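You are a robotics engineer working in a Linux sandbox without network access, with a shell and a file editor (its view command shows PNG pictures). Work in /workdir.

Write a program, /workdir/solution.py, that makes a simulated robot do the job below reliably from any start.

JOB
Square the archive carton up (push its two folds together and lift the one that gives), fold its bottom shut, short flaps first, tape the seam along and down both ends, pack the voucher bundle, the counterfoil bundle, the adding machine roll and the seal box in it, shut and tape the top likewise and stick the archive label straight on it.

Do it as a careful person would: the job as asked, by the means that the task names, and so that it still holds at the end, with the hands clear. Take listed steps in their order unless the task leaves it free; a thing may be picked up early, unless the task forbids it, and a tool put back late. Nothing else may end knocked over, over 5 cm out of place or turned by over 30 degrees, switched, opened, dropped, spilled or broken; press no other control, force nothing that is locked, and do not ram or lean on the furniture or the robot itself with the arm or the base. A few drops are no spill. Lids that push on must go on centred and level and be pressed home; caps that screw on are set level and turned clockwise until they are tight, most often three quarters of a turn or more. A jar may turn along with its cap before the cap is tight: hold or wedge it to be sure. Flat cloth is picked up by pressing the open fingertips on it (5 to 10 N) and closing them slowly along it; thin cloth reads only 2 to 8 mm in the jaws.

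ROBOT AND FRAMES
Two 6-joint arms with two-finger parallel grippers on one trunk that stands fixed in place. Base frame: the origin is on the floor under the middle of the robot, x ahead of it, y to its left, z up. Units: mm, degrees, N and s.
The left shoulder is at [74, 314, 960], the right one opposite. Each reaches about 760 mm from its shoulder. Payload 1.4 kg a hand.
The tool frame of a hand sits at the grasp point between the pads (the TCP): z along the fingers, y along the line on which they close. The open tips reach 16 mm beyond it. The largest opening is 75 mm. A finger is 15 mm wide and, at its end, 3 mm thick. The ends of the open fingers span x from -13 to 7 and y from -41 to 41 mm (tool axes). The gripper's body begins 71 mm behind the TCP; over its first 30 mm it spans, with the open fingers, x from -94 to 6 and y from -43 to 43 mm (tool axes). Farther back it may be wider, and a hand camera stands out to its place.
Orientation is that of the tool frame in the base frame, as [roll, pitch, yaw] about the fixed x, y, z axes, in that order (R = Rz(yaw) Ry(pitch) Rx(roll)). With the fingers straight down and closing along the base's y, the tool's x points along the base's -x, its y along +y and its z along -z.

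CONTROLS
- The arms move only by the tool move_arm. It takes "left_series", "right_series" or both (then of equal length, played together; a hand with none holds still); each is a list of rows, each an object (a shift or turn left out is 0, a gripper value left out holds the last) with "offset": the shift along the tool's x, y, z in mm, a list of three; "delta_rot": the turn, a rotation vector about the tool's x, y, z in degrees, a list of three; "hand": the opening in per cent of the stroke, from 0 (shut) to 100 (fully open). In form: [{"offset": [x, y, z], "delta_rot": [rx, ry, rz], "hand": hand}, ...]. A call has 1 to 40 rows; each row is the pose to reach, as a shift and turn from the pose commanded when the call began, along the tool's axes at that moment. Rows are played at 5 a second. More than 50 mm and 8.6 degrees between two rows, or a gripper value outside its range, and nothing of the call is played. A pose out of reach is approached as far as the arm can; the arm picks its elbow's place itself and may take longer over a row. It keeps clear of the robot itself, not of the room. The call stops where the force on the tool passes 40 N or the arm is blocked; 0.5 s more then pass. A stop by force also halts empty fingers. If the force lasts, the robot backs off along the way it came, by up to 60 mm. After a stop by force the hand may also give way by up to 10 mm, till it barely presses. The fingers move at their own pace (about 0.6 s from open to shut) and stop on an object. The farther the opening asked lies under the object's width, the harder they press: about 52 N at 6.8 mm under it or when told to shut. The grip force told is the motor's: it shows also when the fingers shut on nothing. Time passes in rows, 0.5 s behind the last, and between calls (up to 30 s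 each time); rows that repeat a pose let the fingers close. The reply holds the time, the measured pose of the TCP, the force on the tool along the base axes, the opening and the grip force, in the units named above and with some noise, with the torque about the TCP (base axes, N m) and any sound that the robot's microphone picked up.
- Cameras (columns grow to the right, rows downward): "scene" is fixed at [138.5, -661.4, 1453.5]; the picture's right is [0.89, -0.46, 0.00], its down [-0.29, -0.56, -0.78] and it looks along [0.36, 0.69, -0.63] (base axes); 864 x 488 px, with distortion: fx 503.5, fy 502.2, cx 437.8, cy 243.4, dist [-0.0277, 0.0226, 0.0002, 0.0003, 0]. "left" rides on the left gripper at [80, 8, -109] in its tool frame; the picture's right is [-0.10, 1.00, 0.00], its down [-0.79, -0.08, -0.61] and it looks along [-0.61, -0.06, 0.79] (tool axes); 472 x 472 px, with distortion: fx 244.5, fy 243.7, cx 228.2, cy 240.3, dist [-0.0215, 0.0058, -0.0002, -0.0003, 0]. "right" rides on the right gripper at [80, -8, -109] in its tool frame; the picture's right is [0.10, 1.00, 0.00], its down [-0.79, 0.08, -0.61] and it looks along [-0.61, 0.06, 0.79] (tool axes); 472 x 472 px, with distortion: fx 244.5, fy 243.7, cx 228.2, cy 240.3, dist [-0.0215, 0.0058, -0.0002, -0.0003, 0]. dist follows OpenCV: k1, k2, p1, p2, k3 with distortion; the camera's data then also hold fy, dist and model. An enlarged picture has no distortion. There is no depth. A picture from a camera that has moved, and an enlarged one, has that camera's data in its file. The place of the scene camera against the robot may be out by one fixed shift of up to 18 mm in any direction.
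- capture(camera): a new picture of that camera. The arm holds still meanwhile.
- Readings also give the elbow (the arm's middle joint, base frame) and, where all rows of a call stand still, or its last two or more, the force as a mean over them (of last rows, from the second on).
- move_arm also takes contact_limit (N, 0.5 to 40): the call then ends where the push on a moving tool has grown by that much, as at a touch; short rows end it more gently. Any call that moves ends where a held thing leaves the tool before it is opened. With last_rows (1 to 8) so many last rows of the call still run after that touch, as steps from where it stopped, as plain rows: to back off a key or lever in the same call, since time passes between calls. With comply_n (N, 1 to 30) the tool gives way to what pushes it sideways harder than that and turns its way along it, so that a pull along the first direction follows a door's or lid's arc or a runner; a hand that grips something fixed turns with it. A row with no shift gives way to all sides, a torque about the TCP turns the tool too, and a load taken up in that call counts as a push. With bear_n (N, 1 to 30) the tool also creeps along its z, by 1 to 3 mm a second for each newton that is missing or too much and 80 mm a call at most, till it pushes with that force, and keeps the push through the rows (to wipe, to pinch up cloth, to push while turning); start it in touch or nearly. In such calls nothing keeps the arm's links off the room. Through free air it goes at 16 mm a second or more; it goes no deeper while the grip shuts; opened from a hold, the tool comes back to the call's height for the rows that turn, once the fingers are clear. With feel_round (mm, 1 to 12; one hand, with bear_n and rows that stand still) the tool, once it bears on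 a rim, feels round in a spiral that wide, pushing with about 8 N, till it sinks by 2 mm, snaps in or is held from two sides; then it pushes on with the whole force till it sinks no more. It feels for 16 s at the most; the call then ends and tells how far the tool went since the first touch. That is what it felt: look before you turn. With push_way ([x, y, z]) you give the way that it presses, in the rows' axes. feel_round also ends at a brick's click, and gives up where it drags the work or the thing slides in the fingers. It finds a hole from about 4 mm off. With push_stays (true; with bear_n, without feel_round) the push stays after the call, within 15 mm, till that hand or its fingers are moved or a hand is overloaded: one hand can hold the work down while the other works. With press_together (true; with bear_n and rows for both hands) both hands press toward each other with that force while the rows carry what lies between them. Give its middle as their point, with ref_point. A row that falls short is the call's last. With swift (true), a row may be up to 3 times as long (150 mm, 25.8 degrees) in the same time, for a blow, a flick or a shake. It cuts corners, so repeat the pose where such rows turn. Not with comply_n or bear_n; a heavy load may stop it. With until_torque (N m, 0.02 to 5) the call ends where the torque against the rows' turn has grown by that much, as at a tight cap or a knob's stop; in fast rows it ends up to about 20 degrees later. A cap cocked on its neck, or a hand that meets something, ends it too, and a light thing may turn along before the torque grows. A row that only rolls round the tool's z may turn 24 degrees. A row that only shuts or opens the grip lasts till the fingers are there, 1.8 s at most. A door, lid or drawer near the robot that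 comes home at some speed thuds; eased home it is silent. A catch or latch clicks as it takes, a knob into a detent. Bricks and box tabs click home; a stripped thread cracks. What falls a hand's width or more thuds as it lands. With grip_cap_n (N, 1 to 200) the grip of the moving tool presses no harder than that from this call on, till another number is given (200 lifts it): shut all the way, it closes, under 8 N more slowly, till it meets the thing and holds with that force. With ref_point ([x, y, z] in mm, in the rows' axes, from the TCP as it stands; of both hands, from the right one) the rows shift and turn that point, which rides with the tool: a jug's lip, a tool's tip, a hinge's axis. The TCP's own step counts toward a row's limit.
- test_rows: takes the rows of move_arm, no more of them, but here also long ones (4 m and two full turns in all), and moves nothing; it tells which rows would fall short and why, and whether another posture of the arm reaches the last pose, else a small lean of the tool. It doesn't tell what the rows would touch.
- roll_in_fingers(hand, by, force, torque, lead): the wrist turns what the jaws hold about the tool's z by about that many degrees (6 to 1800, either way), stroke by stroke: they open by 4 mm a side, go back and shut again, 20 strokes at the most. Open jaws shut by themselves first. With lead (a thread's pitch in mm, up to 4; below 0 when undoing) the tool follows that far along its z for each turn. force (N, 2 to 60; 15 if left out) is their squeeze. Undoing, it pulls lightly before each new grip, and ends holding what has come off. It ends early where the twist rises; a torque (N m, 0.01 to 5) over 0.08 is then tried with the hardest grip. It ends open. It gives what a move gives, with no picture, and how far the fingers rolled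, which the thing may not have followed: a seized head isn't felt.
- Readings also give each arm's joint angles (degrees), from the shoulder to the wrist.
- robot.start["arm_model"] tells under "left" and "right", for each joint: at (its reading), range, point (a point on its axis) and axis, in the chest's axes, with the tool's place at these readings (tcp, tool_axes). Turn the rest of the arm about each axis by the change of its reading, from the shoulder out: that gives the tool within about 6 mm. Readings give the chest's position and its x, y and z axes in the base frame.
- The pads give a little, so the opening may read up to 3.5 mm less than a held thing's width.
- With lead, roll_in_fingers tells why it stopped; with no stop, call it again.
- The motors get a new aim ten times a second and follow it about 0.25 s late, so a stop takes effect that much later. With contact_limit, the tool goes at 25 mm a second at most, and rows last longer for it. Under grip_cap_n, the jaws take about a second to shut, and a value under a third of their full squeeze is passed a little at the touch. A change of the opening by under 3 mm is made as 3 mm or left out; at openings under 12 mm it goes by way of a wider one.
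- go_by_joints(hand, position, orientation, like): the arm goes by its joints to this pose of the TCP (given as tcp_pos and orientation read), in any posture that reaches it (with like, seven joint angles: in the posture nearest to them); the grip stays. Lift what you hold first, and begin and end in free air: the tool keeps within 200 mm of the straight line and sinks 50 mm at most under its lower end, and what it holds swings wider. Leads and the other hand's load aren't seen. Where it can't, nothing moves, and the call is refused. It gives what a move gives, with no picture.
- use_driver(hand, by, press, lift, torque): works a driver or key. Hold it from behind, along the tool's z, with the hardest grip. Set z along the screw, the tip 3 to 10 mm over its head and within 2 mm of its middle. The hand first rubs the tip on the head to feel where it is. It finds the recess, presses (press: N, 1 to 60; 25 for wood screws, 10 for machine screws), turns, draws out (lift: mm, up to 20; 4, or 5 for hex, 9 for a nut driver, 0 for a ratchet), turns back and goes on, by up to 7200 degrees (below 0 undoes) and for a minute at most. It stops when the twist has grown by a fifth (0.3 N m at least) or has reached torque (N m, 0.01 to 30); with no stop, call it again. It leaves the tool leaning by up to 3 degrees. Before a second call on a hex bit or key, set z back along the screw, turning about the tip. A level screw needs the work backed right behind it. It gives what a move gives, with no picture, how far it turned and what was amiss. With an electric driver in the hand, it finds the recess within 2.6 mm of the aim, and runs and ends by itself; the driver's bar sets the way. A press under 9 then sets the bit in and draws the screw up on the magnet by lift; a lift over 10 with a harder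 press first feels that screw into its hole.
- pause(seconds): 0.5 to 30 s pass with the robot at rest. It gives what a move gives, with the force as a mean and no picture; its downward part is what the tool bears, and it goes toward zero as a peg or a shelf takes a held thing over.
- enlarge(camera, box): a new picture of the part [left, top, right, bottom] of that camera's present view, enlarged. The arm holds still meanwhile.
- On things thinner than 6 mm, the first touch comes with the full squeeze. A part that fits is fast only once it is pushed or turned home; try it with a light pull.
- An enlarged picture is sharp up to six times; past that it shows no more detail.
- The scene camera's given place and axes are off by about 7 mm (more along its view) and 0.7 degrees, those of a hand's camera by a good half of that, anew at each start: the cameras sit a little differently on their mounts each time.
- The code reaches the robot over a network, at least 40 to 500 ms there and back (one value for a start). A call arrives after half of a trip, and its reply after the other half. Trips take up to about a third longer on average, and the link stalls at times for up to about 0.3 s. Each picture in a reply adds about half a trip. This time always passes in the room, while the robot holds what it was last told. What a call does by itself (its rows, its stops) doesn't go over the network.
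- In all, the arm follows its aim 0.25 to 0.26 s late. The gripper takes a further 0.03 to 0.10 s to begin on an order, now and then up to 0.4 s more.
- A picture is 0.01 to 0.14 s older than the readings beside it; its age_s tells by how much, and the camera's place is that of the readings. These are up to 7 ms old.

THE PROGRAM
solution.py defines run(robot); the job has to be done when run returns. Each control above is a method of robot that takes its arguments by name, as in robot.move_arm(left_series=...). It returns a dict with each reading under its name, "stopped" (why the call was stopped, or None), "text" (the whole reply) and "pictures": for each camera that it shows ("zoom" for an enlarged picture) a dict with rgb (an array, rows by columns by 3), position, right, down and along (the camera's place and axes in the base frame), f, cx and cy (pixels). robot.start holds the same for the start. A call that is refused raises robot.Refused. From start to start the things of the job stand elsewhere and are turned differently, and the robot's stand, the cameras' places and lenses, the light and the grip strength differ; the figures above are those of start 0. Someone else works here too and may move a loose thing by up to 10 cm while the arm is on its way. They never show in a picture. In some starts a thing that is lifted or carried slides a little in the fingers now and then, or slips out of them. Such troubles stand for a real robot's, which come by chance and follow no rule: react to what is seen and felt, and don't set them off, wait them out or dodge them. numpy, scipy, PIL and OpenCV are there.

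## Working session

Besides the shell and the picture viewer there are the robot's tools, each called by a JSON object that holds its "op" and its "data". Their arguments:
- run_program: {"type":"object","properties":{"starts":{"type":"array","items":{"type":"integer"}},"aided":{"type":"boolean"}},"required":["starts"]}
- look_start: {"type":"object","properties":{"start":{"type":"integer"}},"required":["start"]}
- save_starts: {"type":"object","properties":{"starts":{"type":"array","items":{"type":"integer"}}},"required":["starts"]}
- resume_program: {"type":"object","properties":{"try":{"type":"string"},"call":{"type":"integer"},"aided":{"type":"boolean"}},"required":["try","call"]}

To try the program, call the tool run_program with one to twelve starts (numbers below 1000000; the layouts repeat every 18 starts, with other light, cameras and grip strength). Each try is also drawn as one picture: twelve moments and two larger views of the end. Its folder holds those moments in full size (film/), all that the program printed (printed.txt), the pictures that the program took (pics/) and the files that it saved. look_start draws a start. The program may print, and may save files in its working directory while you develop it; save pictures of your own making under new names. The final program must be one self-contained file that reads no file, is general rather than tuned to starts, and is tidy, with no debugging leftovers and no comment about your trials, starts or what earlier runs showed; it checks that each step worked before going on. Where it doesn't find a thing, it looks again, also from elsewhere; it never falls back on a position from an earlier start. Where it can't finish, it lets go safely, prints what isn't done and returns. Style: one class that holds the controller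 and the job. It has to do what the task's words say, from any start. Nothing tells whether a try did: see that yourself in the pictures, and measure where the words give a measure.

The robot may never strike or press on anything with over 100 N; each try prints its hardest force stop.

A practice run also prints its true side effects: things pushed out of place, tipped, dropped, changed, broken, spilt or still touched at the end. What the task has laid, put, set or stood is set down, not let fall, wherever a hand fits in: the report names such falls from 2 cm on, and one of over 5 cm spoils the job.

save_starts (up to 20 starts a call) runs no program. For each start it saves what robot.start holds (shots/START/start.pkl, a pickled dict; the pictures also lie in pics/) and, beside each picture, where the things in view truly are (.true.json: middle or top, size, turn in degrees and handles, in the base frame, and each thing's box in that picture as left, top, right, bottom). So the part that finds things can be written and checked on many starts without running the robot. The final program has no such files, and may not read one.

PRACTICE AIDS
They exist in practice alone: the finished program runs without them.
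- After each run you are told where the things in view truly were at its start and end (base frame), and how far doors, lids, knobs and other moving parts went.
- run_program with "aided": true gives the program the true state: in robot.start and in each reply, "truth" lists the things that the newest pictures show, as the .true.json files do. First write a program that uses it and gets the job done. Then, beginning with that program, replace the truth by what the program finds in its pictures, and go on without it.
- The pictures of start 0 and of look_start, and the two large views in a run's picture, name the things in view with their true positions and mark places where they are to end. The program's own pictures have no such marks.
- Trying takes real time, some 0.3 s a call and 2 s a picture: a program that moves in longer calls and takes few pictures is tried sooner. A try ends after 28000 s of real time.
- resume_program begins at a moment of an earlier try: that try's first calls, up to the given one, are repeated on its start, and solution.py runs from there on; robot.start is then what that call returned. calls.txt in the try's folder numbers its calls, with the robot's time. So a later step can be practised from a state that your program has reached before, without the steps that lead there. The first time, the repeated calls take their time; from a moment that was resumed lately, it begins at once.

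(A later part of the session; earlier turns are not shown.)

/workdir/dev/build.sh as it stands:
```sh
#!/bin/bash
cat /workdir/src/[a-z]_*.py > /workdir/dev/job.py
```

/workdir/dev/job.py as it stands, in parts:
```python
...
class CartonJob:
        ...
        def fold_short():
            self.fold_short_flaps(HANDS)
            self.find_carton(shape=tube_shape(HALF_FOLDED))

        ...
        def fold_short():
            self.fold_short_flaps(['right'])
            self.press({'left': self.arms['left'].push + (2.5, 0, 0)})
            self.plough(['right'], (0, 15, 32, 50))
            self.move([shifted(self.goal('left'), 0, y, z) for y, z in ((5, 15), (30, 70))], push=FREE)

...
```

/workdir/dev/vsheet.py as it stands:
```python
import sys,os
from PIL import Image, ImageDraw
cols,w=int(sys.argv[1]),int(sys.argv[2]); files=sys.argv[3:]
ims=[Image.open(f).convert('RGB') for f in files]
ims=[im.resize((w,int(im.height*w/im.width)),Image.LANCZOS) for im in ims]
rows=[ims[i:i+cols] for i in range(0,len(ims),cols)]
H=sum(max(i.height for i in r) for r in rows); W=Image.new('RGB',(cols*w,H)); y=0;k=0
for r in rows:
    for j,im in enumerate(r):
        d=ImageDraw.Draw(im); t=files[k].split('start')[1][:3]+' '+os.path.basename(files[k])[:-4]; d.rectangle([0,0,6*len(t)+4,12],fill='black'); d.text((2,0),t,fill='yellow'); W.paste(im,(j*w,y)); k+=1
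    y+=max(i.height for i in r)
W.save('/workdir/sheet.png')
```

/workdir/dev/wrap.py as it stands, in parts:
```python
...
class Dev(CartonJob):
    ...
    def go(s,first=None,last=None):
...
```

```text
start 214: the program ran to its end; ended at 832 s after 449 calls; force stops 0; side effects: none; picture: runs/109_start214/film.png
truly, at the start (base frame, mm): archive carton middle [480.0, -10.0, 752.0], turned -90.0 degrees; voucher bundle middle [394.0, 282.0, 776.0], turned -99.0 degrees; archive carton inside top [440.0, -10.0, 828.0], turned -90.0 degrees; counterfoil bundle middle [590.0, 251.0, 774.0], turned -99.0 degrees; adding machine roll middle [499.0, 310.0, 781.0], turned -99.0 degrees; seal box middle [485.0, 223.0, 777.0], turned -99.0 degrees; archive label middle [413.0, -400.0, 837.0], turned -90.0 degrees; archive carton back bottom flap middle [396.0, -160.0, 761.0], turned to 0.0 degrees (shut 90.0, open 0.0); archive carton front bottom flap middle [396.0, -10.0, 752.0], turned to 0.0 degrees (shut 90.0, open 0.0); archive carton left bottom flap middle [400.0, 25.0, 758.0], turned to 0.0 degrees (shut 90.0, open 0.0); archive carton back wall middle [480.0, -160.0, 761.0], turned to 178.0 degrees (shut 90.0, open 0.0); archive carton left wall middle [480.0, 25.0, 758.0], turned to 2.0 degrees (shut 90.0, open 0.0); archive carton back top flap middle [564.0, -160.0, 761.0], turned to 0.0 degrees (shut 90.0, open 0.0); archive carton front top flap middle [564.0, -10.0, 752.0], turned to 0.0 degrees (shut 90.0, open 0.0); archive carton left top flap middle [560.0, 25.0, 758.0], turned to 0.0 degrees (shut 90.0, open 0.0); label feeder middle [439.0, -400.0, 799.0], turned -90.0 degrees
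truly, at the end (base frame, mm): archive carton middle [524.0, -33.0, 797.0], turned -93.0 degrees; archive label middle [481.0, -31.0, 845.0], turned -2.0 degrees; label feeder middle [439.0, -400.0, 799.0], turned -90.0 degrees; tape board middle [495.0, -470.0, 764.0], turned -90.0 degrees; goods board middle [495.0, 266.0, 764.0], turned -99.0 degrees; archive carton right wall middle [441.0, -144.0, 797.0], turned to 87.4 degrees (shut 90.0, open 0.0); red tape gun middle [558.0, -471.0, 791.0], turned -90.0 degrees; archive carton right top flap middle [442.0, -106.0, 839.0], turned to 89.9 degrees (shut 90.0, open 0.0); archive carton left wall middle [452.0, 79.0, 797.0], turned to 87.4 degrees (shut 90.0, open 0.0); archive carton left top flap middle [452.0, 41.0, 839.0], turned to 89.8 degrees (shut 90.0, open 0.0); archive carton back top flap middle [408.0, -34.0, 843.0], turned to 90.2 degrees (shut 90.0, open 0.0); archive carton back wall middle [370.0, -32.0, 797.0], turned to 92.6 degrees (shut 90.0, open 0.0); archive carton front top flap middle [486.0, -31.0, 843.0], turned to 90.1 degrees (shut 90.0, open 0.0)
truly, parts that move: archive carton back bottom flap turns from 90 (shut) to 0 (open) degrees: 0 at the start, -6.3 to 90.4 on the way, 90 at the end; archive carton front bottom flap turns from 90 (shut) to 0 (open) degrees: 0 at the start, 0 to 90.4 on the way, 90 at the end; archive carton left bottom flap turns from 90 (shut) to 0 (open) degrees: 0 at the start, 0 to 162.2 on the way, 89.7 at the end; archive carton back wall turns from 90 (shut) to 0 (open) degrees: 178 at the start, 45 to 178 on the way, 92.6 at the end; archive carton left wall turns from 90 (shut) to 0 (open) degrees: 2 at the start, 2 to 135 on the way, 87.4 at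 the end; archive carton back top flap turns from 90 (shut) to 0 (open) degrees: 0 at the start, 0 to 90.3 on the way, 90.2 at the end; archive carton front top flap turns from 90 (shut) to 0 (open) degrees: 0 at the start, -6.6 to 90.3 on the way, 90.1 at the end; archive carton left top flap turns from 90 (shut) to 0 (open) degrees: 0 at the start, 0 to 104.5 on the way, 89.8 at the end

start 215: the program ran to its end; ended at 829 s after 464 calls; force stops 0; side effects: none; picture: runs/109_start215/film.png
truly, at the start (base frame, mm): archive carton middle [447.0, 141.0, 752.0], turned -70.0 degrees; voucher bundle middle [389.0, 392.0, 776.0], turned -87.0 degrees; archive carton inside top [409.0, 128.0, 828.0], turned -70.0 degrees; counterfoil bundle middle [587.0, 401.0, 774.0], turned -87.0 degrees; adding machine roll middle [486.0, 441.0, 781.0], turned -87.0 degrees; seal box middle [490.0, 353.0, 777.0], turned -87.0 degrees; archive label middle [402.0, -287.0, 837.0], turned -89.0 degrees; archive carton back bottom flap middle [418.0, -28.0, 761.0], turned to 0.0 degrees (shut 90.0, open 0.0); archive carton front bottom flap middle [368.0, 113.0, 752.0], turned to 0.0 degrees (shut 90.0, open 0.0); archive carton left bottom flap middle [360.0, 147.0, 758.0], turned to 0.0 degrees (shut 90.0, open 0.0); archive carton back wall middle [497.0, 0.0, 761.0], turned to 178.0 degrees (shut 90.0, open 0.0); archive carton left wall middle [435.0, 174.0, 758.0], turned to 2.0 degrees (shut 90.0, open 0.0); label feeder middle [428.0, -286.0, 799.0], turned -89.0 degrees; archive carton back top flap middle [576.0, 28.0, 761.0], turned to 0.0 degrees (shut 90.0, open 0.0); archive carton front top flap middle [526.0, 169.0, 752.0], turned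 to 0.0 degrees (shut 90.0, open 0.0); archive carton left top flap middle [510.0, 201.0, 758.0], turned to 0.0 degrees (shut 90.0, open 0.0)
truly, at the end (base frame, mm): archive carton middle [533.0, -34.0, 797.0], turned -93.0 degrees; archive label middle [489.0, -35.0, 846.0], turned -2.0 degrees; label feeder middle [428.0, -286.0, 799.0], turned -89.0 degrees; tape board middle [485.0, -355.0, 764.0], turned -89.0 degrees; goods board middle [492.0, 397.0, 764.0], turned -87.0 degrees; red tape gun middle [550.0, -360.0, 791.0], turned -89.0 degrees; archive carton right wall middle [450.0, -145.0, 797.0], turned to 87.4 degrees (shut 90.0, open 0.0); archive carton right top flap middle [451.0, -107.0, 839.0], turned to 89.9 degrees (shut 90.0, open 0.0); archive carton left wall middle [461.0, 78.0, 797.0], turned to 87.4 degrees (shut 90.0, open 0.0); archive carton back top flap middle [417.0, -35.0, 843.0], turned to 90.2 degrees (shut 90.0, open 0.0); archive carton left top flap middle [461.0, 40.0, 839.0], turned to 89.8 degrees (shut 90.0, open 0.0); archive carton back wall middle [379.0, -33.0, 797.0], turned to 92.6 degrees (shut 90.0, open 0.0); archive carton front top flap middle [495.0, -32.0, 843.0], turned to 90.0 degrees (shut 90.0, open 0.0); stationery drawer middle [464.0, 100.0, 637.0], slid to 0.0 (shut 0.0, open 270.0)
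truly, parts that move: archive carton back bottom flap turns from 90 (shut) to 0 (open) degrees: 0 at the start, -8 to 90.5 on the way, 90 at the end; archive carton front bottom flap turns from 90 (shut) to 0 (open) degrees: 0 at the start, 0 to 90.4 on the way, 90 at the end; archive carton left bottom flap turns from 90 (shut) to 0 (open) degrees: 0 at the start, 0 to 164.6 on the way, 89.7 at the end; archive carton back wall turns from 90 (shut) to 0 (open) degrees: 178 at the start, 45 to 178 on the way, 92.6 at the end; archive carton left wall turns from 90 (shut) to 0 (open) degrees: 2 at the start, 2 to 135 on the way, 87.4 at the end; archive carton back top flap turns from 90 (shut) to 0 (open) degrees: 0 at the start, -0.2 to 90.3 on the way, 90.2 at the end; archive carton front top flap turns from 90 (shut) to 0 (open) degrees: 0 at the start, -6.6 to 90.3 on the way, 90 at the end; archive carton left top flap turns from 90 (shut) to 0 (open) degrees: 0 at the start, 0 to 105.6 on the way, 89.8 at the end

start 216: the program ran to its end; ended at 813 s after 472 calls; force stops 0; side effects: none; picture: runs/109_start216/film.png
truly, at the start (base frame, mm): archive carton middle [497.0, 49.0, 752.0], turned -114.0 degrees; voucher bundle middle [445.0, 283.0, 776.0], turned -93.0 degrees; archive carton inside top [461.0, 65.0, 828.0], turned -114.0 degrees; counterfoil bundle middle [643.0, 273.0, 774.0], turned -93.0 degrees; adding machine roll middle [546.0, 322.0, 781.0], turned -93.0 degrees; seal box middle [542.0, 234.0, 777.0], turned -93.0 degrees; archive label middle [403.0, -369.0, 837.0], turned -90.0 degrees; archive carton back bottom flap middle [359.0, -53.0, 761.0], turned to 0.0 degrees (shut 90.0, open 0.0);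 archive carton back wall middle [435.0, -88.0, 761.0], turned to 178.0 degrees (shut 90.0, open 0.0); archive carton front bottom flap middle [421.0, 83.0, 752.0], turned to 0.0 degrees (shut 90.0, open 0.0); archive carton left bottom flap middle [439.0, 114.0, 758.0], turned to 0.0 degrees (shut 90.0, open 0.0); archive carton back top flap middle [512.0, -123.0, 761.0], turned to 0.0 degrees (shut 90.0, open 0.0); archive carton left wall middle [512.0, 80.0, 758.0], turned to 2.0 degrees (shut 90.0, open 0.0); archive carton front top flap middle [574.0, 14.0, 752.0], turned to 0.0 degrees (shut 90.0, open 0.0); stationery drawer middle [464.0, 0.0, 637.0], slid to 0.0 (shut 0.0, open 270.0); archive carton left top flap middle [585.0, 47.0, 758.0], turned to 0.0 degrees (shut 90.0, open 0.0)
truly, at the end (base frame, mm): archive carton middle [514.0, -36.0, 797.0], turned -92.0 degrees; archive label middle [472.0, -31.0, 846.0], turned -2.0 degrees; label feeder middle [429.0, -369.0, 799.0], turned -90.0 degrees; tape board middle [485.0, -439.0, 764.0], turned -90.0 degrees; red tape gun middle [548.0, -442.0, 791.0], turned -91.0 degrees; archive carton right wall middle [432.0, -148.0, 797.0], turned to 87.4 degrees (shut 90.0, open 0.0); archive carton right top flap middle [432.0, -109.0, 839.0], turned to 90.0 degrees (shut 90.0, open 0.0); goods board middle [547.0, 278.0, 764.0], turned -93.0 degrees; archive carton left wall middle [441.0, 76.0, 797.0], turned to 87.4 degrees (shut 90.0, open 0.0); archive carton back top flap middle [398.0, -37.0, 843.0], turned to 90.2 degrees (shut 90.0, open 0.0); archive carton left top flap middle [442.0, 38.0, 839.0], turned to 90.0 degrees (shut 90.0, open 0.0); archive carton back wall middle [360.0, -36.0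, 797.0], turned to 92.6 degrees (shut 90.0, open 0.0); archive carton front top flap middle [476.0, -34.0, 843.0], turned to 90.3 degrees (shut 90.0, open 0.0); archive carton back bottom flap middle [398.0, -37.0, 752.0], turned to 90.0 degrees (shut 90.0, open 0.0)
truly, parts that move: archive carton back bottom flap turns from 90 (shut) to 0 (open) degrees: 0 at the start, -7.1 to 90.3 on the way, 90 at the end; archive carton back wall turns from 90 (shut) to 0 (open) degrees: 178 at the start, 45 to 178 on the way, 92.6 at the end; archive carton front bottom flap turns from 90 (shut) to 0 (open) degrees: 0 at the start, 0 to 90.4 on the way, 90 at the end; archive carton left bottom flap turns from 90 (shut) to 0 (open) degrees: 0 at the start, 0 to 163.5 on the way, 89.7 at the end; archive carton back top flap turns from 90 (shut) to 0 (open) degrees: 0 at the start, -0.1 to 90.3 on the way, 90.2 at the end; archive carton left wall turns from 90 (shut) to 0 (open) degrees: 2 at the start, 2 to 135 on the way, 87.4 at the end; archive carton front top flap turns from 90 (shut) to 0 (open) degrees: 0 at the start, -6.1 to 90.3 on the way, 90.3 at the end; stationery drawer slides from 0 (shut) to 270 (open) mm: 0 at the start, 0 to 0 on the way, 0 at the end

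start 217: the program ran to its end; ended at 437 s after 207 calls; force stops 0; side effects: none; picture: runs/109_start217/film.png
truly, at the start (base frame, mm): archive carton middle [472.0, -55.0, 752.0], turned -85.0 degrees; voucher bundle middle [394.0, 182.0, 776.0], turned -87.0 degrees; archive carton inside top [432.0, -59.0, 828.0], turned -85.0 degrees; counterfoil bundle middle [592.0, 191.0, 774.0], turned -87.0 degrees; adding machine roll middle [491.0, 230.0, 781.0], turned -87.0 degrees; seal box middle [495.0, 143.0, 777.0], turned -87.0 degrees; archive label middle [397.0, -451.0, 837.0], turned -86.0 degrees; archive carton front bottom flap middle [388.0, -62.0, 752.0], turned to 0.0 degrees (shut 90.0, open 0.0); archive carton back bottom flap middle [400.0, -212.0, 761.0], turned to 0.0 degrees (shut 90.0, open 0.0); archive carton left bottom flap middle [389.0, -27.0, 758.0], turned to 0.0 degrees (shut 90.0, open 0.0); archive carton left wall middle [469.0, -20.0, 758.0], turned to 2.0 degrees (shut 90.0, open 0.0); archive carton back wall middle [484.0, -205.0, 761.0], turned to 178.0 degrees (shut 90.0, open 0.0); archive carton front top flap middle [555.0, -49.0, 752.0], turned to 0.0 degrees (shut 90.0, open 0.0); archive carton left top flap middle [548.0, -14.0, 758.0], turned to 0.0 degrees (shut 90.0, open 0.0); archive carton back top flap middle [567.0, -198.0, 761.0], turned to 0.0 degrees (shut 90.0, open 0.0); stationery drawer middle [464.0, -100.0, 637.0], slid to 0.0 (shut 0.0, open 270.0)
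truly, at the end (base frame, mm): archive carton middle [489.0, -41.0, 871.0], turned 17.0 degrees; voucher bundle middle [394.0, 182.0, 776.0], turned -87.0 degrees; archive carton inside top [467.0, 33.0, 911.0], turned 17.0 degrees; counterfoil bundle middle [592.0, 191.0, 774.0], turned -87.0 degrees; adding machine roll middle [491.0, 230.0, 781.0], turned -87.0 degrees; seal box middle [495.0, 143.0, 777.0], turned -87.0 degrees; archive label middle [397.0, -451.0, 837.0], turned -86.0 degrees; label feeder middle [423.0, -450.0, 799.0], turned -86.0 degrees; tape board middle [484.0, -516.0, 764.0], turned -86.0 degrees; red tape gun middle [548.0, -513.0, 791.0], turned -86.0 degrees; goods board middle [496.0, 187.0, 764.0], turned -87.0 degrees; archive carton front bottom flap middle [489.0, -40.0, 955.0], turned to 0.3 degrees (shut 90.0, open 0.0); archive carton back bottom flap middle [571.0, 87.0, 955.0], turned to 1.4 degrees (shut 90.0, open 0.0); archive carton left bottom flap middle [422.0, -7.0, 951.0], turned to -1.3 degrees (shut 90.0, open 0.0); archive carton back wall middle [571.0, 88.0, 871.0], turned to 140.7 degrees (shut 90.0, open 0.0); archive carton left wall middle [423.0, -7.0, 871.0], turned to 39.3 degrees (shut 90.0, open 0.0)
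truly, parts that move: archive carton front bottom flap turns from 90 (shut) to 0 (open) degrees: 0 at the start, -2.4 to 4.3 on the way, 0.3 at the end; archive carton back bottom flap turns from 90 (shut) to 0 (open) degrees: 0 at the start, -6.5 to 6.3 on the way, 1.4 at the end; archive carton left bottom flap turns from 90 (shut) to 0 (open) degrees: 0 at the start, -3.1 to 4.7 on the way, -1.3 at the end; archive carton left wall turns from 90 (shut) to 0 (open) degrees: 2 at the start, 2 to 135 on the way, 39.3 at the end; archive carton back wall turns from 90 (shut) to 0 (open) degrees: 178 at the start, 45 to 178 on the way, 140.7 at the end; archive carton front top flap turns from 90 (shut) to 0 (open) degrees: 0 at the start, -1.4 to 1.6 on the way, -0 at the end; archive carton left top flap turns from 90 (shut) to 0 (open) degrees: 0 at the start, -0.1 to 0 on the way, -0.1 at the end; archive carton back top flap turns from 90 (shut) to 0 (open) degrees: 0 at the start, -4.5 to 1.6 on the way, 0.5 at the end
Trouble: a long flap does not give
Trouble: a long flap does not give
Trouble: a long flap does not give
Trouble: a long flap does not give
Could not fold its bottom shut: the flaps do not stay down. Not done: fold its bottom shut, tape its bottom, turn it over, pack the goods, fold its top shut, tape its top, stick the label on

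start 218: the program ran to its end; ended at 895 s after 471 calls; force stops 0; side effects: none; picture: runs/109_start218/film.png
truly, at the start (base frame, mm): archive carton middle [495.0, 0.0, 752.0], turned -84.0 degrees; voucher bundle middle [424.0, 219.0, 776.0], turned -88.0 degrees; archive carton inside top [456.0, -4.0, 828.0], turned -84.0 degrees; counterfoil bundle middle [622.0, 226.0, 774.0], turned -88.0 degrees; adding machine roll middle [522.0, 267.0, 781.0], turned -88.0 degrees; seal box middle [525.0, 179.0, 777.0], turned -88.0 degrees; archive label middle [442.0, -396.0, 837.0], turned -90.0 degrees; archive carton back bottom flap middle [427.0, -158.0, 761.0], turned to 0.0 degrees (shut 90.0, open 0.0); archive carton front bottom flap middle [412.0, -9.0, 752.0], turned to 0.0 degrees (shut 90.0, open 0.0); archive carton left bottom flap middle [412.0, 27.0, 758.0], turned to 0.0 degrees (shut 90.0, open 0.0); archive carton back wall middle [510.0, -149.0, 761.0], turned to 178.0 degrees (shut 90.0, open 0.0); archive carton left wall middle [492.0, 35.0, 758.0], turned to 2.0 degrees (shut 90.0, open 0.0); label feeder middle [468.0, -396.0, 799.0], turned -90.0 degrees; archive carton back top flap middle [594.0, -141.0, 761.0], turned to 0.0 degrees (shut 90.0, open 0.0); archive carton front top flap middle [579.0, 8.0, 752.0], turned to 0.0 degrees (shut 90.0, open 0.0); archive carton left top flap middle [571.0, 43.0, 758.0], turned to 0.0 degrees (shut 90.0, open 0.0)
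truly, at the end (base frame, mm): archive carton middle [552.0, -38.0, 797.0], turned -93.0 degrees; archive label middle [513.0, -37.0, 846.0], turned -2.0 degrees; label feeder middle [469.0, -396.0, 799.0], turned -90.0 degrees; tape board middle [524.0, -466.0, 764.0], turned -90.0 degrees; archive carton right wall middle [469.0, -148.0, 797.0], turned to 87.4 degrees (shut 90.0, open 0.0); goods board middle [526.0, 223.0, 764.0], turned -88.0 degrees; archive carton right top flap middle [469.0, -110.0, 839.0], turned to 90.9 degrees (shut 90.0, open 0.0); red tape gun middle [589.0, -469.0, 791.0], turned -90.0 degrees; archive carton left wall middle [482.0, 75.0, 797.0], turned to 87.4 degrees (shut 90.0, open 0.0); archive carton back top flap middle [437.0, -37.0, 843.0], turned to 90.2 degrees (shut 90.0, open 0.0); archive carton back wall middle [399.0, -35.0, 797.0], turned to 92.6 degrees (shut 90.0, open 0.0); archive carton left top flap middle [481.0, 37.0, 839.0], turned to 89.9 degrees (shut 90.0, open 0.0); archive carton front top flap middle [514.0, -35.0, 843.0], turned to 90.2 degrees (shut 90.0, open 0.0)
truly, parts that move: archive carton back bottom flap turns from 90 (shut) to 0 (open) degrees: 0 at the start, -6.2 to 90.4 on the way, 90 at the end; archive carton front bottom flap turns from 90 (shut) to 0 (open) degrees: 0 at the start, 0 to 90.4 on the way, 90 at the end; archive carton left bottom flap turns from 90 (shut) to 0 (open) degrees: 0 at the start, 0 to 166.1 on the way, 89.7 at the end; archive carton back wall turns from 90 (shut) to 0 (open) degrees: 178 at the start, 45 to 178 on the way, 92.6 at the end; archive carton left wall turns from 90 (shut) to 0 (open) degrees: 2 at the start, 2 to 135 on the way, 87.4 at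 the end; archive carton back top flap turns from 90 (shut) to 0 (open) degrees: 0 at the start, -0.1 to 90.3 on the way, 90.2 at the end; archive carton front top flap turns from 90 (shut) to 0 (open) degrees: 0 at the start, -5.8 to 90.3 on the way, 90.2 at the end; archive carton left top flap turns from 90 (shut) to 0 (open) degrees: 0 at the start, -1.5 to 111.4 on the way, 89.9 at the end
Trouble: the fingers missed the flap

start 222: the program ran to its end; ended at 857 s after 461 calls; force stops 0; side effects: none; picture: runs/109_start222/film.png
truly, at the start (base frame, mm): archive carton middle [480.0, 90.0, 752.0], turned -90.0 degrees; voucher bundle middle [393.0, 320.0, 776.0], turned -90.0 degrees; archive carton inside top [440.0, 90.0, 828.0], turned -90.0 degrees; counterfoil bundle middle [591.0, 320.0, 774.0], turned -90.0 degrees; adding machine roll middle [492.0, 364.0, 781.0], turned -90.0 degrees; seal box middle [492.0, 276.0, 777.0], turned -90.0 degrees; archive label middle [413.0, -300.0, 837.0], turned -90.0 degrees; archive carton back bottom flap middle [396.0, -60.0, 761.0], turned to 0.0 degrees (shut 90.0, open 0.0); archive carton right bottom flap middle [400.0, -95.0, 754.0], turned to -0.0 degrees (shut 90.0, open 0.0); archive carton front bottom flap middle [396.0, 90.0, 752.0], turned to 0.0 degrees (shut 90.0, open 0.0); archive carton left bottom flap middle [400.0, 125.0, 758.0], turned to 0.0 degrees (shut 90.0, open 0.0); archive carton back wall middle [480.0, -60.0, 761.0], turned to 178.0 degrees (shut 90.0, open 0.0); archive carton right wall middle [480.0, -95.0, 754.0], turned to 2.0 degrees (shut 90.0, open 0.0); archive carton left wall middle [480.0, 125.0, 758.0], turned to 2.0 degrees (shut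 90.0, open 0.0); archive carton back top flap middle [564.0, -60.0, 761.0], turned to 0.0 degrees (shut 90.0, open 0.0); archive carton right top flap middle [560.0, -95.0, 754.0], turned to -0.0 degrees (shut 90.0, open 0.0)
truly, at the end (base frame, mm): archive carton middle [518.0, -27.0, 797.0], turned -90.0 degrees; archive label middle [474.0, -27.0, 845.0], turned 0.0 degrees; label feeder middle [439.0, -300.0, 799.0], turned -90.0 degrees; tape board middle [495.0, -370.0, 764.0], turned -90.0 degrees; goods board middle [495.0, 320.0, 764.0], turned -90.0 degrees; red tape gun middle [554.0, -375.0, 791.0], turned -91.0 degrees; archive carton right wall middle [441.0, -142.0, 797.0], turned to 87.4 degrees (shut 90.0, open 0.0); archive carton right top flap middle [440.0, -104.0, 839.0], turned to 90.0 degrees (shut 90.0, open 0.0); archive carton left wall middle [442.0, 82.0, 797.0], turned to 87.4 degrees (shut 90.0, open 0.0); archive carton right bottom flap middle [440.0, -104.0, 755.0], turned to 89.7 degrees (shut 90.0, open 0.0); archive carton back top flap middle [403.0, -33.0, 843.0], turned to 90.2 degrees (shut 90.0, open 0.0); archive carton left top flap middle [443.0, 44.0, 839.0], turned to 89.9 degrees (shut 90.0, open 0.0); archive carton back wall middle [365.0, -33.0, 797.0], turned to 92.6 degrees (shut 90.0, open 0.0); archive carton front top flap middle [480.0, -27.0, 843.0], turned to 90.3 degrees (shut 90.0, open 0.0)
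truly, parts that move: archive carton back bottom flap turns from 90 (shut) to 0 (open) degrees: 0 at the start, -7.3 to 90.4 on the way, 90 at the end; archive carton right bottom flap turns from 90 (shut) to 0 (open) degrees: -0 at the start, -0 to 161.2 on the way, 89.7 at the end; archive carton front bottom flap turns from 90 (shut) to 0 (open) degrees: 0 at the start, 0 to 90.4 on the way, 90 at the end; archive carton left bottom flap turns from 90 (shut) to 0 (open) degrees: 0 at the start, 0 to 163.1 on the way, 89.7 at the end; archive carton back wall turns from 90 (shut) to 0 (open) degrees: 178 at the start, 45 to 178 on the way, 92.6 at the end; archive carton right wall turns from 90 (shut) to 0 (open) degrees: 2 at the start, 2 to 135 on the way, 87.4 at the end; archive carton left wall turns from 90 (shut) to 0 (open) degrees: 2 at the start, 2 to 135 on the way, 87.4 at the end; archive carton back top flap turns from 90 (shut) to 0 (open) degrees: 0 at the start, -0.3 to 90.3 on the way, 90.2 at the end
```

```bash
cd /workdir; cp solution.py final_109.py; ls runs/109_start217/pics/*.png | xargs -n1 basename | sed 's/.png//;s/_left/L/;s/_right/R/;s/_zoom/Z/' | tr '\n' ' '; python dev/vsheet.py 6 310 $(ls runs/109_start217/pics/*.png | sed -n '26,61p')
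```

```text
000L 000R 000_scene 005L 006R 009L 010R 012L 013R 016L 017R 018Z 019Z 022L 023R 026L 027R 028Z 029Z 031L 032R 035L 036R 039L 040R 041Z 054L 055R 056Z 085L 086R 087Z 098L 099R 100Z 114L 115R 116Z 134L 135R 136Z 150L 151R 152Z 167L 168R 169Z 182L 183R 184Z 204L 205R 206Z 219L 220R 221Z 238L 239R 240Z 
```

View /workdir/runs/109_start217/film.png

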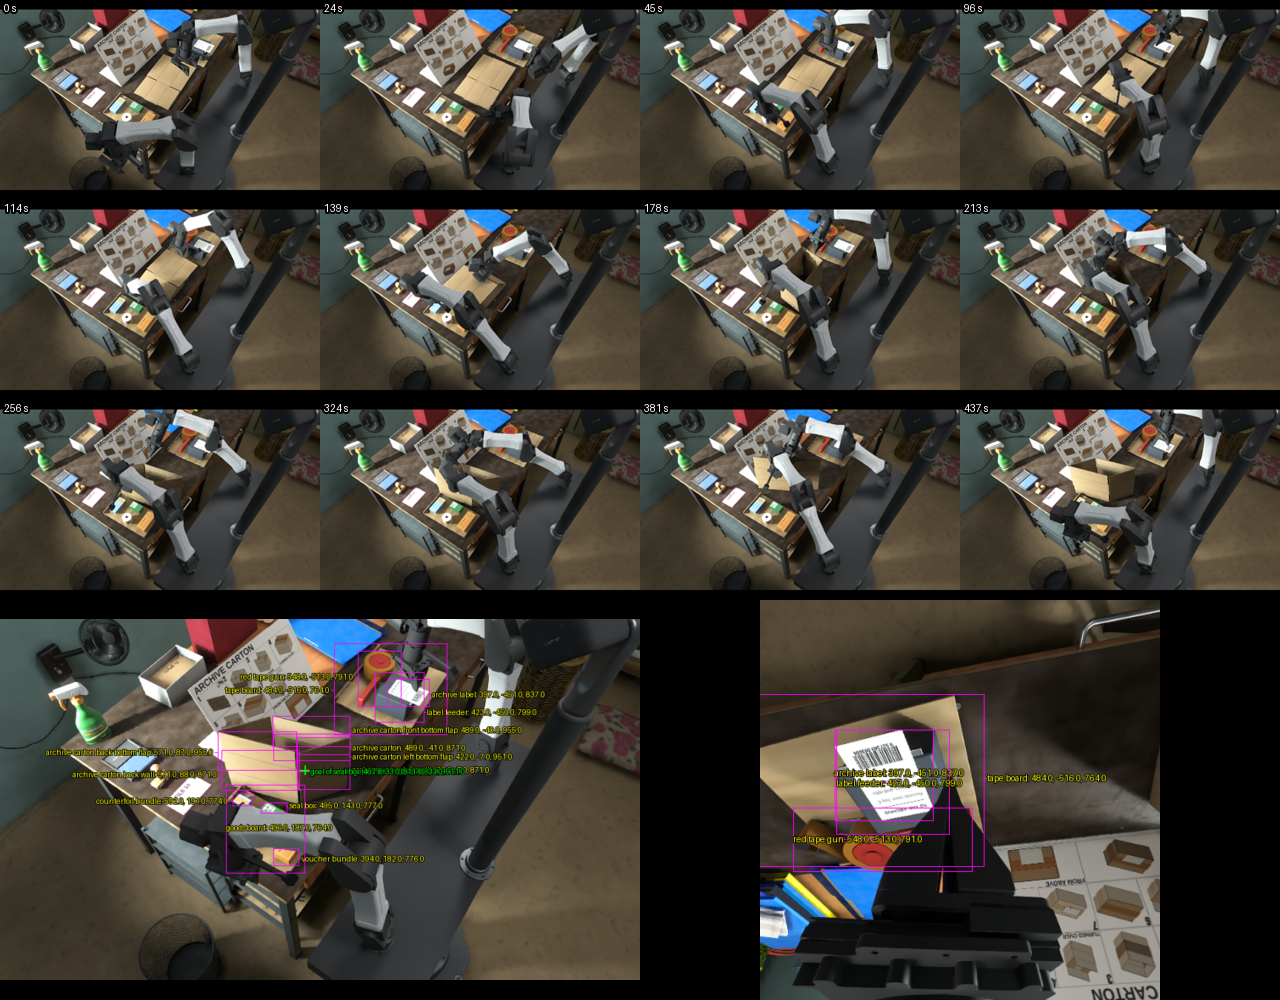

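View /workdir/sheet.png

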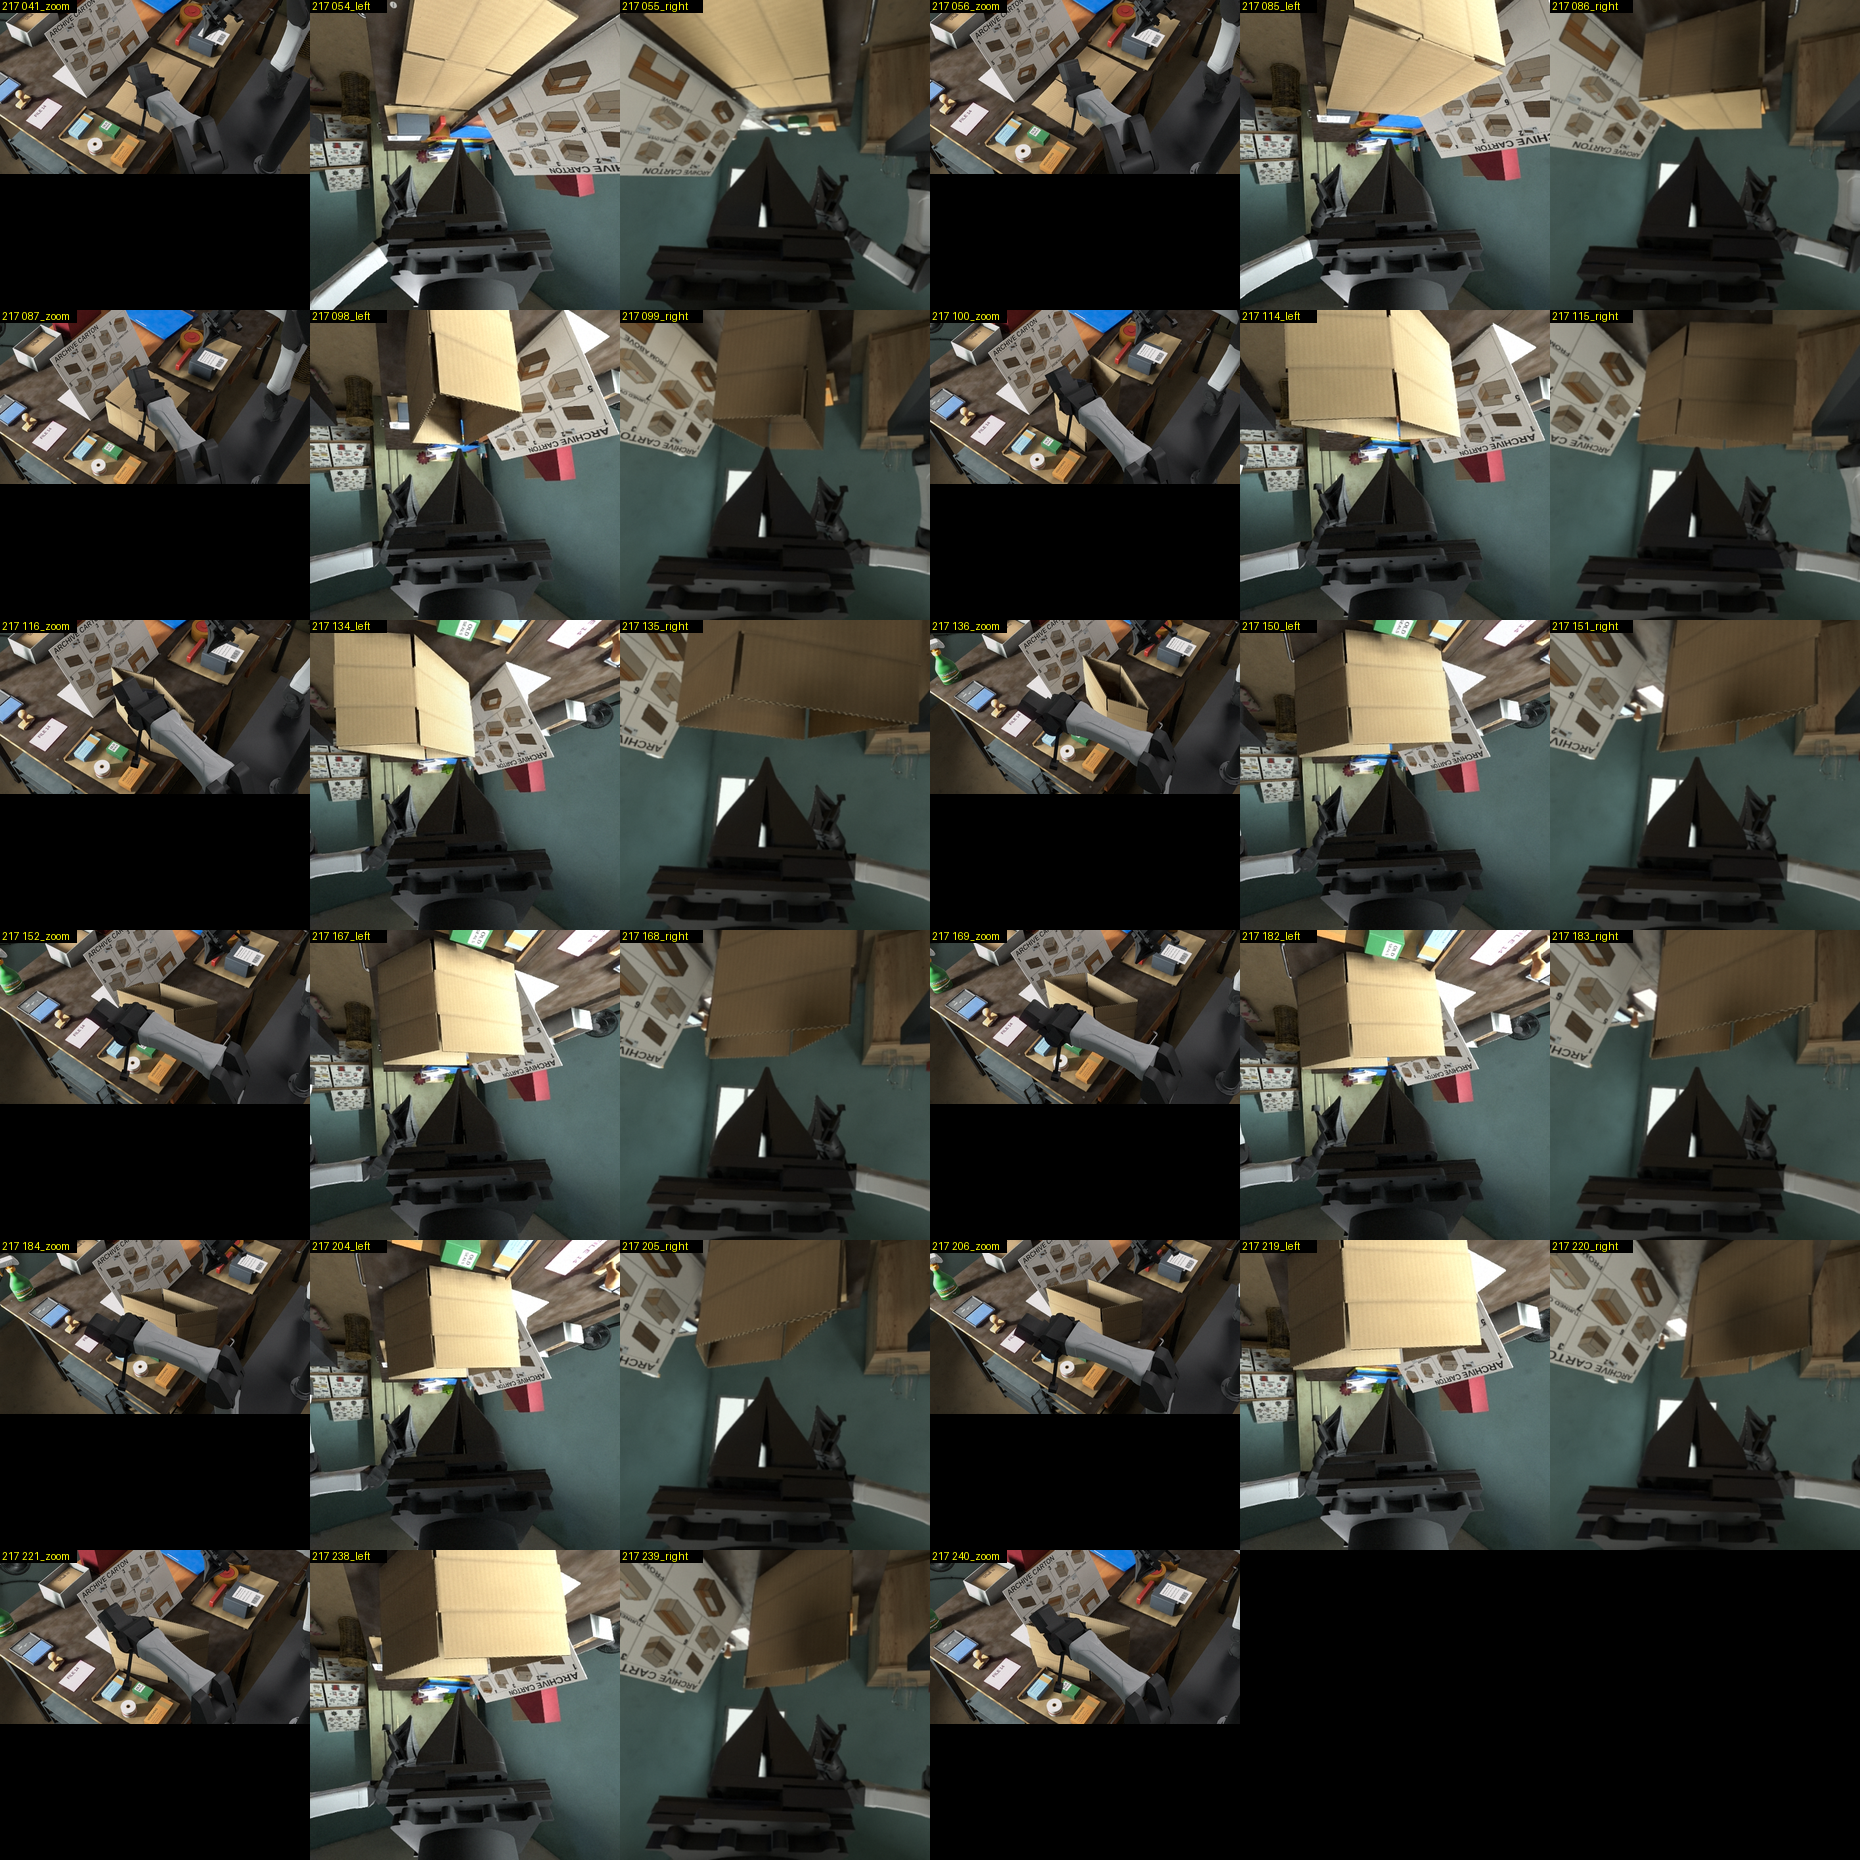

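```bash
cd /workdir; cat dev/full.sh; cat > solution.py <<'E'
import sys
sys.path.insert(0,'/workdir/dev')
from wrap import *
class One(Dev):
    def fold_end(s, fold_short, bottom):
        fold_short()
def run(robot):
    One(robot).go(None,'fold_bottom')
E
```

```text
#!/bin/bash
cat > /workdir/solution.py <<G
import sys
sys.path.insert(0,'/workdir/dev')
from wrap import *
def run(robot):
    Dev(robot).go($1)
G
bash /workdir/dev/build.sh
```

{"op": "run_program", "data": {"starts": [217], "aided": true}}

```text
start 217: the program ran to its end; ended at 203 s after 97 calls; force stops 0; side effects: none; picture: runs/110_start217/film.png
truly, at the start (base frame, mm): archive carton middle [472.0, -55.0, 752.0], turned -85.0 degrees; voucher bundle middle [394.0, 182.0, 776.0], turned -87.0 degrees; archive carton inside top [432.0, -59.0, 828.0], turned -85.0 degrees; counterfoil bundle middle [592.0, 191.0, 774.0], turned -87.0 degrees; adding machine roll middle [491.0, 230.0, 781.0], turned -87.0 degrees; seal box middle [495.0, 143.0, 777.0], turned -87.0 degrees; archive label middle [397.0, -451.0, 837.0], turned -86.0 degrees; archive carton front bottom flap middle [388.0, -62.0, 752.0], turned to 0.0 degrees (shut 90.0, open 0.0); archive carton back bottom flap middle [400.0, -212.0, 761.0], turned to 0.0 degrees (shut 90.0, open 0.0); archive carton left bottom flap middle [389.0, -27.0, 758.0], turned to 0.0 degrees (shut 90.0, open 0.0); archive carton left wall middle [469.0, -20.0, 758.0], turned to 2.0 degrees (shut 90.0, open 0.0); archive carton back wall middle [484.0, -205.0, 761.0], turned to 178.0 degrees (shut 90.0, open 0.0); archive carton front top flap middle [555.0, -49.0, 752.0], turned to 0.0 degrees (shut 90.0, open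 0.0); archive carton left top flap middle [548.0, -14.0, 758.0], turned to 0.0 degrees (shut 90.0, open 0.0); archive carton back top flap middle [567.0, -198.0, 761.0], turned to 0.0 degrees (shut 90.0, open 0.0); stationery drawer middle [464.0, -100.0, 637.0], slid to 0.0 (shut 0.0, open 270.0)
truly, at the end (base frame, mm): archive carton middle [369.0, -48.0, 871.0], turned -91.0 degrees; voucher bundle middle [394.0, 182.0, 776.0], turned -87.0 degrees; archive carton inside top [446.0, -49.0, 911.0], turned -91.0 degrees; counterfoil bundle middle [592.0, 191.0, 774.0], turned -87.0 degrees; adding machine roll middle [491.0, 230.0, 781.0], turned -87.0 degrees; seal box middle [495.0, 143.0, 777.0], turned -87.0 degrees; archive label middle [397.0, -451.0, 837.0], turned -86.0 degrees; label feeder middle [423.0, -450.0, 799.0], turned -86.0 degrees; archive carton right wall middle [445.0, -158.0, 871.0], turned to 91.6 degrees (shut 90.0, open 0.0); archive carton right bottom flap middle [444.0, -120.0, 912.0], turned to 91.2 degrees (shut 90.0, open 0.0); tape board middle [484.0, -516.0, 764.0], turned -86.0 degrees; archive carton right top flap middle [444.0, -158.0, 792.0], turned to -0.0 degrees (shut 90.0, open 0.0); goods board middle [496.0, 187.0, 764.0], turned -87.0 degrees; red tape gun middle [548.0, -513.0, 791.0], turned -86.0 degrees; archive carton front bottom flap middle [369.0, -48.0, 955.0], turned to 0.1 degrees (shut 90.0, open 0.0); archive carton left wall middle [448.0, 65.0, 871.0], turned to 91.6 degrees (shut 90.0, open 0.0)
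truly, parts that move: archive carton front bottom flap turns from 90 (shut) to 0 (open) degrees: 0 at the start, 0 to 0.1 on the way, 0.1 at the end; archive carton back bottom flap turns from 90 (shut) to 0 (open) degrees: 0 at the start, -6.8 to 6.2 on the way, 1 at the end; archive carton left bottom flap turns from 90 (shut) to 0 (open) degrees: 0 at the start, 0 to 160.7 on the way, 90.8 at the end; archive carton left wall turns from 90 (shut) to 0 (open) degrees: 2 at the start, 2 to 135 on the way, 91.6 at the end; archive carton back wall turns from 90 (shut) to 0 (open) degrees: 178 at the start, 45 to 178 on the way, 88.4 at the end; archive carton front top flap turns from 90 (shut) to 0 (open) degrees: 0 at the start, 0 to 1.5 on the way, 1.5 at the end; archive carton left top flap turns from 90 (shut) to 0 (open) degrees: 0 at the start, 0 to 0 on the way, -0 at the end; archive carton back top flap turns from 90 (shut) to 0 (open) degrees: 0 at the start, 0 to 0 on the way, 0 at the end
```

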